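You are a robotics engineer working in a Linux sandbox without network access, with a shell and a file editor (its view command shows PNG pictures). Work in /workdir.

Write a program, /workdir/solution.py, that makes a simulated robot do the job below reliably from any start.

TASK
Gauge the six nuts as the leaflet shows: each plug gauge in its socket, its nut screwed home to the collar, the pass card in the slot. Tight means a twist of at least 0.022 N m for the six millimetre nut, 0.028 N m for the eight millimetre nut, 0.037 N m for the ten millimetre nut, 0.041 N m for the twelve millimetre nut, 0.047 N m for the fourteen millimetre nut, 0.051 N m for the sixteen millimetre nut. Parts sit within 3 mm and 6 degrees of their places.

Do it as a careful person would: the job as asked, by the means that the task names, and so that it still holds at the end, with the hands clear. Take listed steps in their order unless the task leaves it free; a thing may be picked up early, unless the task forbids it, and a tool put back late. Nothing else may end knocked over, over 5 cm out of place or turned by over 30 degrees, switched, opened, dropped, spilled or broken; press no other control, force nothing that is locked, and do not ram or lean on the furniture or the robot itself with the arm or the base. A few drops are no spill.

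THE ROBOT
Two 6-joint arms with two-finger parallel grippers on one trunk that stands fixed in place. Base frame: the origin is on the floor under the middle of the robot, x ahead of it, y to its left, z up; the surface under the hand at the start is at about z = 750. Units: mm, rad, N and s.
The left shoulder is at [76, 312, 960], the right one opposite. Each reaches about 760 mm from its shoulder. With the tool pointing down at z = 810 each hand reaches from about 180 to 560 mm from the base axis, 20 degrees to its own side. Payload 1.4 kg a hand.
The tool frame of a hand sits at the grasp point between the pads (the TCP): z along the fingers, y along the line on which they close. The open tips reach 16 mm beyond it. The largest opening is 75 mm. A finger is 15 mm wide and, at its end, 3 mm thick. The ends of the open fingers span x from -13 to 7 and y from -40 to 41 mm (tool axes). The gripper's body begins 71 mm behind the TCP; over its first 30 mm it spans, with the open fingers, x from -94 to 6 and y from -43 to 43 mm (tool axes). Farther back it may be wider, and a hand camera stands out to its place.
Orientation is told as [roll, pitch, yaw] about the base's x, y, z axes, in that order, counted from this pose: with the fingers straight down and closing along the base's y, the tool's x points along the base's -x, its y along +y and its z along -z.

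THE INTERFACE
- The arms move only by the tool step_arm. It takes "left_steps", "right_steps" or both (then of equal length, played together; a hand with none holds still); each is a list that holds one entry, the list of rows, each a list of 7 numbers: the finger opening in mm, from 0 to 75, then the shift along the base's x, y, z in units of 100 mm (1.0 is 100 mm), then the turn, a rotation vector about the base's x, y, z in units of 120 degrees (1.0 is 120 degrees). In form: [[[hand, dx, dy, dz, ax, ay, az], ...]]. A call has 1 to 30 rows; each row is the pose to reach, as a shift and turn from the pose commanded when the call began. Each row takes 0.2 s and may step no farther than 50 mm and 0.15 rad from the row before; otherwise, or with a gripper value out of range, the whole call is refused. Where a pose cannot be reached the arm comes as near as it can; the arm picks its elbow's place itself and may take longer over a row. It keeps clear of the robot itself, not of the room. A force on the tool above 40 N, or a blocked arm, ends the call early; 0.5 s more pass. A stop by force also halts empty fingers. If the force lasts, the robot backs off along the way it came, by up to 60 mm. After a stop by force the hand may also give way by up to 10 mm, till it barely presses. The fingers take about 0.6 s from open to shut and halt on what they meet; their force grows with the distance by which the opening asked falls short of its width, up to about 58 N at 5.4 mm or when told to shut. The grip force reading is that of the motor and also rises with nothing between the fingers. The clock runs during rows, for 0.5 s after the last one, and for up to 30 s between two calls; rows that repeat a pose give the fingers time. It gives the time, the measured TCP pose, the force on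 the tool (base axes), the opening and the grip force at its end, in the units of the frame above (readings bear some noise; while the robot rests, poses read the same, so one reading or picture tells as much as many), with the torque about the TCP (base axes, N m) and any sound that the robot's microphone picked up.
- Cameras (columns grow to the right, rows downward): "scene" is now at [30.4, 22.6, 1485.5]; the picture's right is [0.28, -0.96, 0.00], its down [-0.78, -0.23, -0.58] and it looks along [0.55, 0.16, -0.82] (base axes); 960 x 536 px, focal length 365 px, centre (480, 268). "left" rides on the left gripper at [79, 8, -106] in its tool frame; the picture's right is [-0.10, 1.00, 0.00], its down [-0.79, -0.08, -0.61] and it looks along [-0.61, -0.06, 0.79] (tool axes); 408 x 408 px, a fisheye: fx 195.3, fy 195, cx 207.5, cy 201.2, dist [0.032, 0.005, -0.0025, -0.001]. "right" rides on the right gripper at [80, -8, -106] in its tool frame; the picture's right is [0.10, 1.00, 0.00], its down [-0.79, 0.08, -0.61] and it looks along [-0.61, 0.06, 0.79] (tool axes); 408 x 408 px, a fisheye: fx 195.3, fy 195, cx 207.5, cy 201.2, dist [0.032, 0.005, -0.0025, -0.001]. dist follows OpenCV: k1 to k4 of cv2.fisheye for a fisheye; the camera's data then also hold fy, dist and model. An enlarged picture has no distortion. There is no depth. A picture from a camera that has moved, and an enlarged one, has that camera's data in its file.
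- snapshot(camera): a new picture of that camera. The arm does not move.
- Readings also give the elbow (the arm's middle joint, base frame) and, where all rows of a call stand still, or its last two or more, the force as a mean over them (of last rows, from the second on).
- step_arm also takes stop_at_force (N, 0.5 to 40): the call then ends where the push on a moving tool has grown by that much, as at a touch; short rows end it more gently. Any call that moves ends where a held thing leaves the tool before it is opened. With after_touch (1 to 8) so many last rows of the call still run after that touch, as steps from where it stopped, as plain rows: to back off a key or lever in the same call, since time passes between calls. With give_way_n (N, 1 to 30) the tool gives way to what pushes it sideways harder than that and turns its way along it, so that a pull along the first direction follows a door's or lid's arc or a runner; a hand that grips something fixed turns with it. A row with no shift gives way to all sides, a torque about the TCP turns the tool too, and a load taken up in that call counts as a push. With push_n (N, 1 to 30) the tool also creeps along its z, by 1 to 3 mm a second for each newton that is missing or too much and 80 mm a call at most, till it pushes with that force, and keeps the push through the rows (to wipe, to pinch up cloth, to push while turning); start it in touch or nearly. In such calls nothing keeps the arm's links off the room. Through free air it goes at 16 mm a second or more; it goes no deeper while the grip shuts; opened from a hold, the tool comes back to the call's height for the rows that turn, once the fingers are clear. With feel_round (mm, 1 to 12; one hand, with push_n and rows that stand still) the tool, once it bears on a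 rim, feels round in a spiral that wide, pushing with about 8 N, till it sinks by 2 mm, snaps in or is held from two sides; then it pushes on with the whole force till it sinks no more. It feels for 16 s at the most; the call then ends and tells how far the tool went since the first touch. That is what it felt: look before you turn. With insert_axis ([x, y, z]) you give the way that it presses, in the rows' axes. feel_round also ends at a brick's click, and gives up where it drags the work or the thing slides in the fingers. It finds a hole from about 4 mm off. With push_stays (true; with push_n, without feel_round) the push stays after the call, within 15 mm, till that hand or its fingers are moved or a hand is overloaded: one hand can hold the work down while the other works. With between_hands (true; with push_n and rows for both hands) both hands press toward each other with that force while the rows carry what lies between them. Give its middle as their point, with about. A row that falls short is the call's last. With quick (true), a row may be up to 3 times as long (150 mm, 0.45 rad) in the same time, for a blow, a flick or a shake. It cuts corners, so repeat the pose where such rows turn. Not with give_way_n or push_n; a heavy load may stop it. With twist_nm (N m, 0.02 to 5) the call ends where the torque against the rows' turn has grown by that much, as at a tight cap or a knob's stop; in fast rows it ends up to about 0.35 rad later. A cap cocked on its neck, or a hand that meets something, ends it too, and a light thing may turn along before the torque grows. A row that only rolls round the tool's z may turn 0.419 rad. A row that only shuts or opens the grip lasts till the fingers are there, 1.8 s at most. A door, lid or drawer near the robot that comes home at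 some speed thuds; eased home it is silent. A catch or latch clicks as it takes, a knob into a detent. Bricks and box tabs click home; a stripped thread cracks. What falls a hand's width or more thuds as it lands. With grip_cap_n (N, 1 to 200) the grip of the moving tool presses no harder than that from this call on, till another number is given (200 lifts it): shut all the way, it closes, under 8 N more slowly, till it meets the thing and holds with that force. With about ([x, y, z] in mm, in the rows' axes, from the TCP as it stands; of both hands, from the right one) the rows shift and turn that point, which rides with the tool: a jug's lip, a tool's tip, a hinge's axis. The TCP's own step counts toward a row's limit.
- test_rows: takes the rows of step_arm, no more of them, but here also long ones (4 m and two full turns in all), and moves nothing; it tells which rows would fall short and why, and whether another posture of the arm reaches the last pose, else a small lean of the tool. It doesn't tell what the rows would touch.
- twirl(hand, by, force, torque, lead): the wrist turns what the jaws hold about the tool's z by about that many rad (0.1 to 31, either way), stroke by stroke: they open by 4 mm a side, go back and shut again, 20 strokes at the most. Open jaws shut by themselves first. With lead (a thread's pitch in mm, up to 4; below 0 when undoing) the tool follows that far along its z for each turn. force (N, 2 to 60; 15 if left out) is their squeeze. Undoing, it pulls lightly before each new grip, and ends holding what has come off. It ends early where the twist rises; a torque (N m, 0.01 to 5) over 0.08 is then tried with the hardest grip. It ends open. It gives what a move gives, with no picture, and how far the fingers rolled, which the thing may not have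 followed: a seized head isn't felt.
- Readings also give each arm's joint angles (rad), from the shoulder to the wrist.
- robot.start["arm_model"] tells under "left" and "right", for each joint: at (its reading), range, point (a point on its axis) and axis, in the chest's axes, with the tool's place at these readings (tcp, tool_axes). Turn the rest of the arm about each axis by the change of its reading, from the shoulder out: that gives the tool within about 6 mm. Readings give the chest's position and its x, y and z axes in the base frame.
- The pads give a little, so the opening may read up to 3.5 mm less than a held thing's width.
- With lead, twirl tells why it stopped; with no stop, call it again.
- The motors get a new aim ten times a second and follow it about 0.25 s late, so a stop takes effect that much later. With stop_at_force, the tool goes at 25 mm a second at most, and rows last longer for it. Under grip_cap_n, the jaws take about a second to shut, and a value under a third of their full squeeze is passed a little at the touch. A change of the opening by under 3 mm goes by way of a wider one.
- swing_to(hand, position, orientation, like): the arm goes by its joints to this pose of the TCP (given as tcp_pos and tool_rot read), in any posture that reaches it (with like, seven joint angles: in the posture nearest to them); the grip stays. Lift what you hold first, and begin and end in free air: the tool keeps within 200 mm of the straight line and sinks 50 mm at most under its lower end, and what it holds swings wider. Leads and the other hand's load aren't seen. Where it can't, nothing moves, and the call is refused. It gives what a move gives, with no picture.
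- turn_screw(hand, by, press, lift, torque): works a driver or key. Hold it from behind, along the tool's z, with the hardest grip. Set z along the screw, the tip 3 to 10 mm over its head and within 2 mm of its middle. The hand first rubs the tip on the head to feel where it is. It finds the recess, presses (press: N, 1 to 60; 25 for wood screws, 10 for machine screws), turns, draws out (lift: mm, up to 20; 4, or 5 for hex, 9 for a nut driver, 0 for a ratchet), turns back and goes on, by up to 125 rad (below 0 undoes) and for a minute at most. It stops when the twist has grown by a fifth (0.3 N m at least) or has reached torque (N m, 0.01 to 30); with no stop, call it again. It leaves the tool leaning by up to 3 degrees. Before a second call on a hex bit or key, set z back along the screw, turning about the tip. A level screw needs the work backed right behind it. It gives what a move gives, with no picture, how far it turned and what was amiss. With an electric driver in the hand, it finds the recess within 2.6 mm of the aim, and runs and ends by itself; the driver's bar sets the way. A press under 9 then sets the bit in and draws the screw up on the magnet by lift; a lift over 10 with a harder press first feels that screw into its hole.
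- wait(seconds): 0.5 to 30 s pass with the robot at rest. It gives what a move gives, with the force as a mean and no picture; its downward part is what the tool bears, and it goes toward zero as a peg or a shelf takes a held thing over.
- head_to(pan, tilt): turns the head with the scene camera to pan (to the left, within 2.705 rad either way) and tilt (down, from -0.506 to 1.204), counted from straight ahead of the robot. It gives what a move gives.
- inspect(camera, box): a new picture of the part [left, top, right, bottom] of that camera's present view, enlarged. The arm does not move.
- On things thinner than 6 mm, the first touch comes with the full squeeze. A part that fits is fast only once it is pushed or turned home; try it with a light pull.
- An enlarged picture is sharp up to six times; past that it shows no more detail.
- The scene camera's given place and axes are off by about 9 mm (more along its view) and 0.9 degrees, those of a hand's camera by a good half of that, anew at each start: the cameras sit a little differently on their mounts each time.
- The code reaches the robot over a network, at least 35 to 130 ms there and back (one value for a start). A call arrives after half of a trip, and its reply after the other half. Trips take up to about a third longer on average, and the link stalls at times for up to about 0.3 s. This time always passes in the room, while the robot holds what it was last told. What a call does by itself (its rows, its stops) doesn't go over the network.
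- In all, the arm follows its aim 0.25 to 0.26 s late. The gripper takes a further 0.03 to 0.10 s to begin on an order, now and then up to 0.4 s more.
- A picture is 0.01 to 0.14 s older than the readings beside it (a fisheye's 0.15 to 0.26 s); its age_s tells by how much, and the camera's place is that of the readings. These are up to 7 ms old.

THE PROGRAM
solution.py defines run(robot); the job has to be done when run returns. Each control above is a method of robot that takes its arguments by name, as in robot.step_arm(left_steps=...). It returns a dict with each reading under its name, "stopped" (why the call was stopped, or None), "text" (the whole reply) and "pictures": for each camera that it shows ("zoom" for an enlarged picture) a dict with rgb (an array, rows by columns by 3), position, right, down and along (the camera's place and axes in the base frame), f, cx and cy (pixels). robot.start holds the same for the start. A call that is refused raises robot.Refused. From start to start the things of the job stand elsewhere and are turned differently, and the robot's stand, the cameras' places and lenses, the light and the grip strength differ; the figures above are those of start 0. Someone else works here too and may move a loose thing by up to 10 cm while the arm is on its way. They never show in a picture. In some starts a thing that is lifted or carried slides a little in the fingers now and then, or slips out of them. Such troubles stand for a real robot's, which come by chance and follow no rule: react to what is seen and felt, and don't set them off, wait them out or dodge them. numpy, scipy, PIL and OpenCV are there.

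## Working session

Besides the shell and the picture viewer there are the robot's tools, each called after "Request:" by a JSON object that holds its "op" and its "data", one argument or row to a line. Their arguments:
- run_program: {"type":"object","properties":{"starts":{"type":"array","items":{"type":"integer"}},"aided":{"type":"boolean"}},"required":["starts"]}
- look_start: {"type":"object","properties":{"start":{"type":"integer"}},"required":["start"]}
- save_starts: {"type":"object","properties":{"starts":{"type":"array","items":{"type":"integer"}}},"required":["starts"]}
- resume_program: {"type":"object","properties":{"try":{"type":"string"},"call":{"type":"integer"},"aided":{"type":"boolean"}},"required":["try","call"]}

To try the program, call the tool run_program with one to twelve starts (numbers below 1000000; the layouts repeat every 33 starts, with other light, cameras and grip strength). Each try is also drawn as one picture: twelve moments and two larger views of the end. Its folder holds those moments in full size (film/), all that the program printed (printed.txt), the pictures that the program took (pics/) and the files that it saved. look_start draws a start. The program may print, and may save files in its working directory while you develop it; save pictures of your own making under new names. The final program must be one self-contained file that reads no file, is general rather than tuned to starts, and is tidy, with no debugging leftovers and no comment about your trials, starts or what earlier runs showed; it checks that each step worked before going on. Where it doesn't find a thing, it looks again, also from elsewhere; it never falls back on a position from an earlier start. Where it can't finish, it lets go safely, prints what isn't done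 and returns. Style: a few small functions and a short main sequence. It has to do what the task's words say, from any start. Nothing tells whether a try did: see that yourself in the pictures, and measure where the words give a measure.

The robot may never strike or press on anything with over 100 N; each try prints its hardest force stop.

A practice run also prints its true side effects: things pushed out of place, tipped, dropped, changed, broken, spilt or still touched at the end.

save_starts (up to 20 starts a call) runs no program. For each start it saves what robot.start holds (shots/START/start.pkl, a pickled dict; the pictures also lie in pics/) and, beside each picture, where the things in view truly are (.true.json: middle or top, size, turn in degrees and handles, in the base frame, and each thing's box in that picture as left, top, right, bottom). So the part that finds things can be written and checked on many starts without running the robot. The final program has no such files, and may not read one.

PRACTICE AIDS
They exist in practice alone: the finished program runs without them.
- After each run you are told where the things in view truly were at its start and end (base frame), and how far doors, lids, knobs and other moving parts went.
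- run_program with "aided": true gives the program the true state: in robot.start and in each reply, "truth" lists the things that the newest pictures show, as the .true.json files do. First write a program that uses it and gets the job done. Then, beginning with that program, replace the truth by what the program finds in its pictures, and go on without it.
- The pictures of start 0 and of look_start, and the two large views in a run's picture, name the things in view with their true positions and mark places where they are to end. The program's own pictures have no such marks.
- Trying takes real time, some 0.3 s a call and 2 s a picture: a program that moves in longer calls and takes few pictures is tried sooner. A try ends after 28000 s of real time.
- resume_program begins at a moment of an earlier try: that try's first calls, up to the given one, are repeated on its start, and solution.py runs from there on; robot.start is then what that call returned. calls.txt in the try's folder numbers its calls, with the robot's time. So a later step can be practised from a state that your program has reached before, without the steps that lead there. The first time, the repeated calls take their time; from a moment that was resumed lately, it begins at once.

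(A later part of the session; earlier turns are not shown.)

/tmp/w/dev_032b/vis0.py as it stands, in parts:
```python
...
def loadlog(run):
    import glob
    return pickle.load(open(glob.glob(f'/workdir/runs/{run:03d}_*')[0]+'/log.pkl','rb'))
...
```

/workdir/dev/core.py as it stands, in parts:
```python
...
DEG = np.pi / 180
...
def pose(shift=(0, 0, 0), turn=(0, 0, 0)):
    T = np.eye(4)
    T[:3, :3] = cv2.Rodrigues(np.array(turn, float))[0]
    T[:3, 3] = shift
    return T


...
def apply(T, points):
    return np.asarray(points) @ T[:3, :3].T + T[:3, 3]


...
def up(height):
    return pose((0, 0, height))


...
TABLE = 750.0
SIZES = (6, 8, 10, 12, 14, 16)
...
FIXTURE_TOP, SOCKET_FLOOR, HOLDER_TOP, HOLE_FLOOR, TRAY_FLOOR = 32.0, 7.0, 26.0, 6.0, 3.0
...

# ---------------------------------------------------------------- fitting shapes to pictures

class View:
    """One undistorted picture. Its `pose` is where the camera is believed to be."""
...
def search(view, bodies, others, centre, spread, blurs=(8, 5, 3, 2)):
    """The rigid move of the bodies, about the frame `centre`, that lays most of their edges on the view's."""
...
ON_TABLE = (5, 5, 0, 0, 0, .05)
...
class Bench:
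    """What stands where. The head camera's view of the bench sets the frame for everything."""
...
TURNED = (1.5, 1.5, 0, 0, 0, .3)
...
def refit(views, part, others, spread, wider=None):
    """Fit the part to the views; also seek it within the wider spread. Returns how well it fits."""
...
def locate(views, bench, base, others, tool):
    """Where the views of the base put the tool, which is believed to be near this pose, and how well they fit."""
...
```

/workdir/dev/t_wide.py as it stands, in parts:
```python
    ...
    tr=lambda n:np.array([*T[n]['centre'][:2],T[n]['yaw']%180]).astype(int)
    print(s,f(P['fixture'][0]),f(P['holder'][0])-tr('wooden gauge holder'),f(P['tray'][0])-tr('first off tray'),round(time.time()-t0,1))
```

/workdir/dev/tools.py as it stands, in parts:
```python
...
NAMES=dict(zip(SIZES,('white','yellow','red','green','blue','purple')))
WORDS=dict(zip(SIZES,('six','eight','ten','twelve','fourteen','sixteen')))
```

View /workdir/pics/a.png

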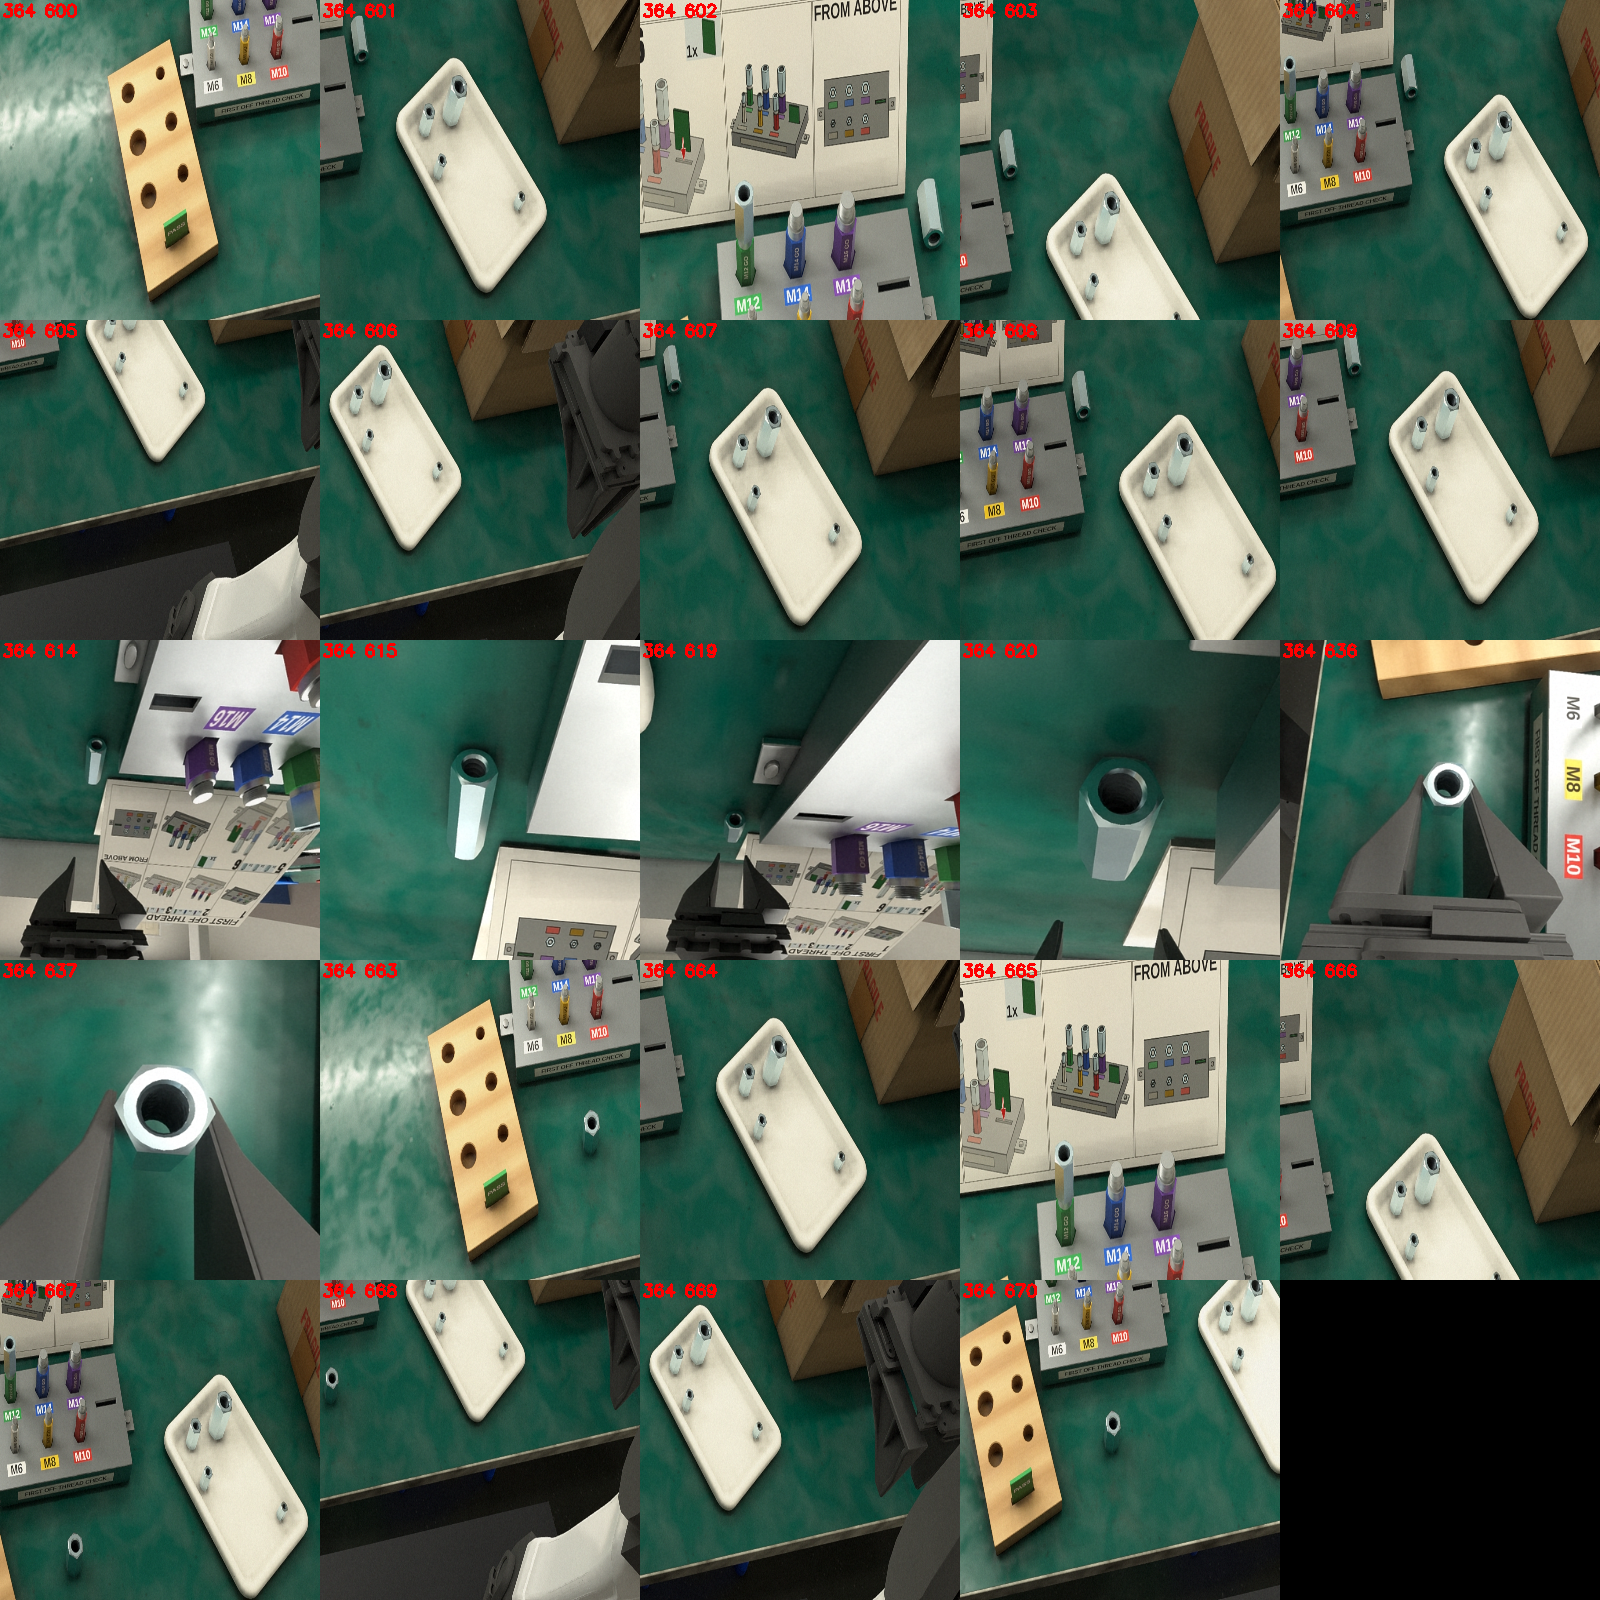

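View /workdir/pics/b.png

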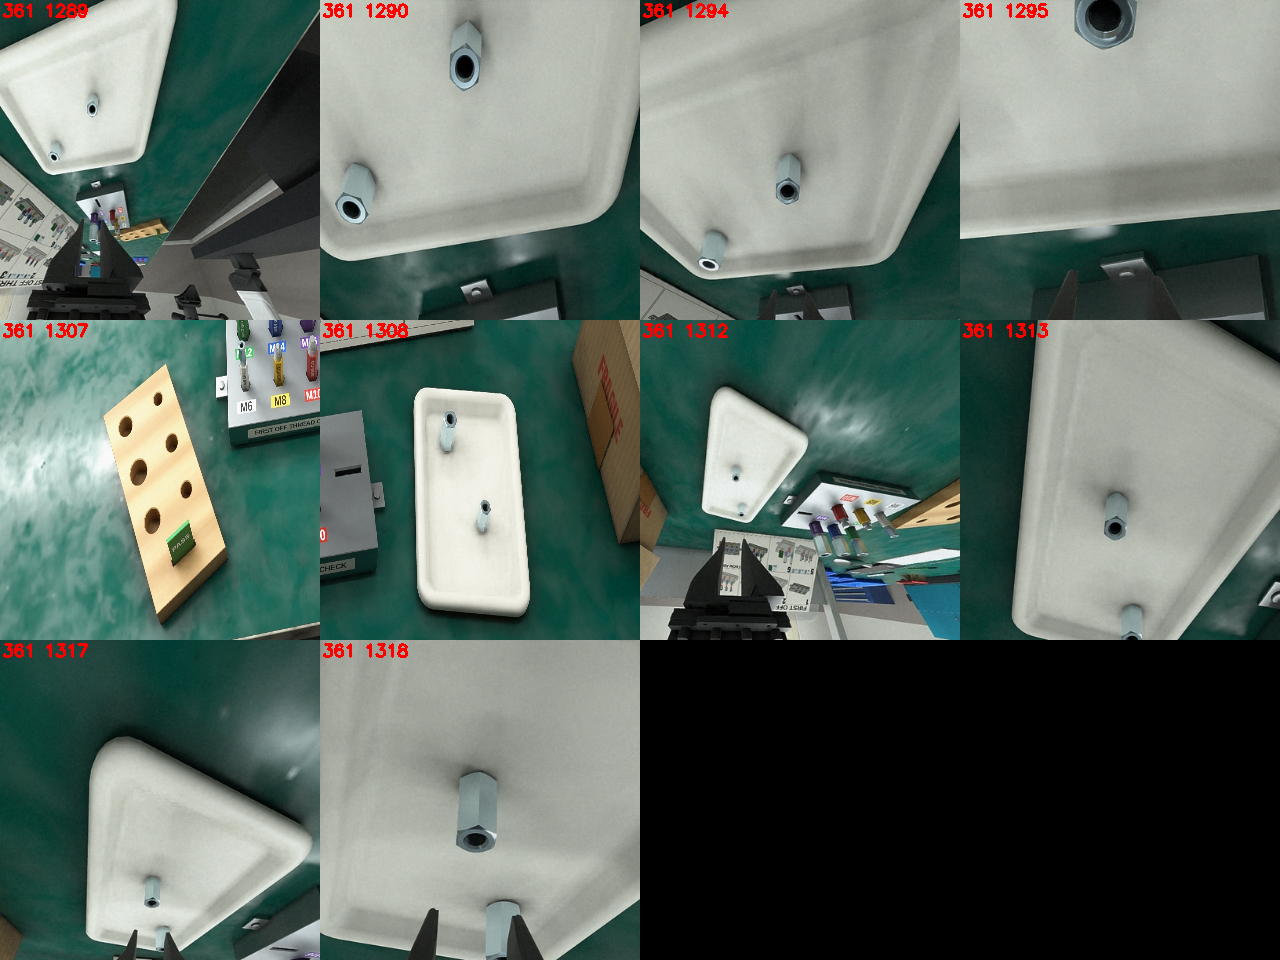

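```bash
cd /workdir/dev; sed -n '/^def hover/,/^def lower/p' core.py | head -90; cd /tmp/w; cat > y10.py <<'E'
from y1 import *
import re
R=np.random.default_rng(int(sys.argv[1])); out=[]
W=dict(zip(('six ','eight','ten','twelve','fourteen','sixteen'),SIZES))
for d in sorted(glob.glob('/workdir/runs/036_*'))[int(sys.argv[1])::2]:
    st=int(d.split('start')[1]); log=loadlog(36,st); L=open(d+'/dbg.txt').read().split('\n'); k=0
    for i,l in enumerate(L):
        if not ('sight' in l and 'tray' in l): continue
        m=re.search(r'refit M(\d+) nut q(\S+)',L[i+1])
        if not m: continue
        n=int(l.split()[0]); size=int(m[1]); aloft=k%2==0; k+=1
        b=Bench(None)
        truth={t['name']:t for kk in range(n+1) for t in log[kk][2].get('truth',[])}
        t=truth['first off tray']; b.tray.pose=pose((*t['centre'][:2],TABLE),(0,0,t['yaw']*DEG))
        for name,t in truth.items():
            for w,s in W.items():
                if name.startswith(w) and 'nut' in name and t['centre'][2]<790: b.nuts[s].pose=pose((*t['centre'][:2],TABLE+TRAY_FLOOR),(0,0,t['yaw']*DEG))
        V=[View(log[kk][2]['pictures']['zoom']) for kk in (n-1,n)]; T=V[0].pose
        for w in V: w.on_hand=inv(T)@w.pose
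        for kk in range(3):
            seen,q=locate(V,b,b.tray,b.things,T)
            if q>.8: break
            V[0].pose=T; T=inv(search(V[0],[b.tray],b.things,T@up(120),np.repeat((12,.06),3),(10,6,3,2)))@T
        if q<.8: continue
        for w in V: w.pose=seen@w.on_hand
        nut=b.nuts[size]; home=nut.pose
        for _ in range(10):
            a=R.uniform(0,7); r=R.uniform(8,35); p=pose((r*np.cos(a),r*np.sin(a),0))@home
            loc=apply(inv(b.tray.pose),p[:3,3])
            if abs(loc[0])>48 or abs(loc[1])>78 or any(o is not nut and o.pose is not None and norm(o.pose[:3,3]-p[:3,3])<20 for o in b.nuts.values()): continue
            nut.pose=p; q=refit(V,nut,b.things,ON_TABLE,TURNED if aloft else None); e=norm((nut.pose-home)[:3,3])
            if e>4: out.append((aloft,round(q,2),size,round(e),st))
        nut.pose=home
for al in (True,False):
    Q=sorted((o[1:] for o in out if o[0]==al),reverse=True); print('aloft' if al else 'near',len(Q),[(float(a),b,c,d) for a,b,c,d in Q[:12]])
E
(timeout 200 python3 y10.py 0 & timeout 200 python3 y10.py 1; wait)
```

```text
def hover(arm, bench, part, grip, opening):
    """Look at the part from above its grip. Returns whether it stands as it was believed to."""
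    believed = part.pose
    travel(arm, part.pose @ grip, opening)
    look_at(arm, bench, part, from_aloft=True)
    return apart(believed, part.pose, 30) < 5.5


def descend(arm, bench, part, grip):
    """Bring the open fingers round the part, looking at it again on the way."""
    arm.settle(up(40) @ part.pose @ grip, 2)
    look_at(arm, bench, part)
    arm.go(up(12) @ part.pose @ grip)
    arm.steer(up(12) @ part.pose @ grip)
    arm.settle(part.pose @ grip, 1.2)


def close_on(arm, part, force):
    """Grip the flats; a toppled part may also be held by its corners."""
    arm.grip(0, force)
    if not -1.5 <= arm.gap - part.width <= 1.5 + .16 * part.width * part.toppled():
        raise Trouble(f"the {part.name} was not gripped squarely")


def pick(arm, bench, part, grip):
    descend(arm, bench, part, grip)
    close_on(arm, part, 60 if part in bench.holes else 25)
    bench.take(part)
    part.origin, part.trail = part.pose, [part.middle()]
    arm.hold(part)
    rise(arm, 35)
    arm.check_load()


def take_up(arms, bench, part, plan, sweep=(0,)):
    """Pick the part by the plan's best grip, planning anew if it looks different from close by."""
    if part.pose is None:
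        raise Blocked(f"the {part.name} was not found")
    for _ in range(3):
        arm, grip, target = choose_grip(arms, part, plan(), sweep)
        if hover(arm, bench, part, grip, open_width(part)):
            pick(arm, bench, part, grip)
            return arm, target
    raise Trouble(f"the flats of the {part.name} are not seen clearly")


def release(arm):
    """Let the spring of the arm relax, then open the hand."""
    part, arm.held = arm.held, None
    part.pivot = 0
    arm.follow([arm.tool] * 2)
    arm.grip(open_width(part))


def hand_over(giver, taker, bench):
    """Pass the card on in the air between the arms."""
    card, meeting = giver.held, pose((350, 0, CRUISE), (0, 0, -giver.side * np.pi / 2))
    travel(giver, meeting @ inv(giver.in_hand))
    giver.settle(meeting @ inv(giver.in_hand), 2)
    sight(giver, bench, None, apply(card.pose, (0, 0, 35)))
    card.pose, taker.parked = card.pose @ spin(np.pi), False
    taker.go(gateway(taker), card.pose @ TAKING @ up(-80), opening=22)
    for back in (45, 25):
        taker.settle(card.pose @ TAKING @ up(-back), 2)
        views = sight(taker, bench, None, apply(card.pose, (0, 0, 35)))
        if refit(views, card, giver.fingers + taker.fingers, EDGE_ON, EDGE_ON) < .5:
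            raise Trouble("the card is not seen by the other hand")
    taker.settle(card.pose @ TAKING, 1.2)
    close_on(taker, card, 60)
    release(giver)
    taker.hold(card)
    giver.go(giver.tool @ up(-70), gateway(giver), resting(giver))
    giver.parked = True


def insert(arm, bench, place):
    """Lower the held gauge or card into its socket or slot; where it meets the rim, try a little to one side."""
    part, depth = arm.held, FIXTURE_TOP - SOCKET_FLOOR
    point = apply(place, (0, 0, depth + 35))
    travel(arm, place @ inv(arm.in_hand))
    sight(arm, bench, bench.fixture, apply(part.pose, (0, 0, 15)))
    for aside in ((0, 0, 0), (2, 0, 0), (-2, 0, 0), (0, 1.5, 0), (0, -1.5, 0), (4, 0, 0), (-4, 0, 0)):
        arm.settle(up(depth + 14) @ place @ inv(arm.in_hand), 2)
        sight(arm, bench, bench.fixture, point)
        goal = place @ pose(aside) @ inv(arm.in_hand)
        arm.settle(up(depth + 8) @ goal, 1.2)
        if lower(arm, goal, depth + 1) < depth / 2:
            break
        rise(arm, depth + 14 + (place - part.pose)[2, 3])
    else:
aloft 67 [(0.59, 6, 22, 350), (0.55, 6, 30, 347), (0.54, 6, 37, 336), (0.51, 10, 13, 345), (0.5, 10, 13, 330), (0.48, 10, 19, 336), (0.48, 10, 17, 352), (0.48, 10, 17, 330), (0.47, 10, 18, 330), (0.47, 10, 17, 336), (0.47, 10, 13, 345), (0.47, 6, 19, 330)]
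near 85 [(0.53, 6, 8, 347), (0.48, 6, 10, 350), (0.46, 10, 13, 336), (0.45, 10, 10, 330), (0.44, 10, 19, 347), (0.44, 10, 16, 345), (0.43, 10, 11, 347), (0.43, 6, 16, 330), (0.41, 6, 10, 330), (0.4, 10, 10, 336), (0.4, 6, 19, 330), (0.39, 10, 9, 345)]
aloft 106 [(0.59, 10, 4, 351), (0.52, 10, 21, 351), (0.52, 6, 10, 355), (0.49, 10, 19, 339), (0.49, 6, 21, 355), (0.48, 10, 20, 355), (0.47, 10, 21, 355), (0.47, 10, 19, 339), (0.47, 6, 24, 351), (0.46, 10, 25, 339), (0.46, 10, 18, 355), (0.45, 10, 17, 348)]
near 113 [(0.54, 6, 5, 339), (0.46, 10, 10, 339), (0.42, 10, 14, 348), (0.42, 10, 9, 351), (0.41, 6, 8, 351), (0.39, 10, 18, 339), (0.39, 10, 17, 351), (0.38, 10, 16, 355), (0.37, 6, 10, 355), (0.36, 10, 13, 355), (0.36, 6, 30, 339), (0.36, 6, 12, 339)]
```

```bash
cd /workdir; cmp solution.py runs/037_start368/solution.py && echo "solution.py is the version that was run"; cat runs/037_*/printed.txt | sort | uniq -c
```

```text
solution.py is the version that was run
     12 All six nuts are gauged.
      1 Mishap: the M8 nut is not where it was
      1 Mishap: the right arm fell short (stopped in row 21 (right hand): the held thing left the tool; the commanded pose is now the measured one)
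```

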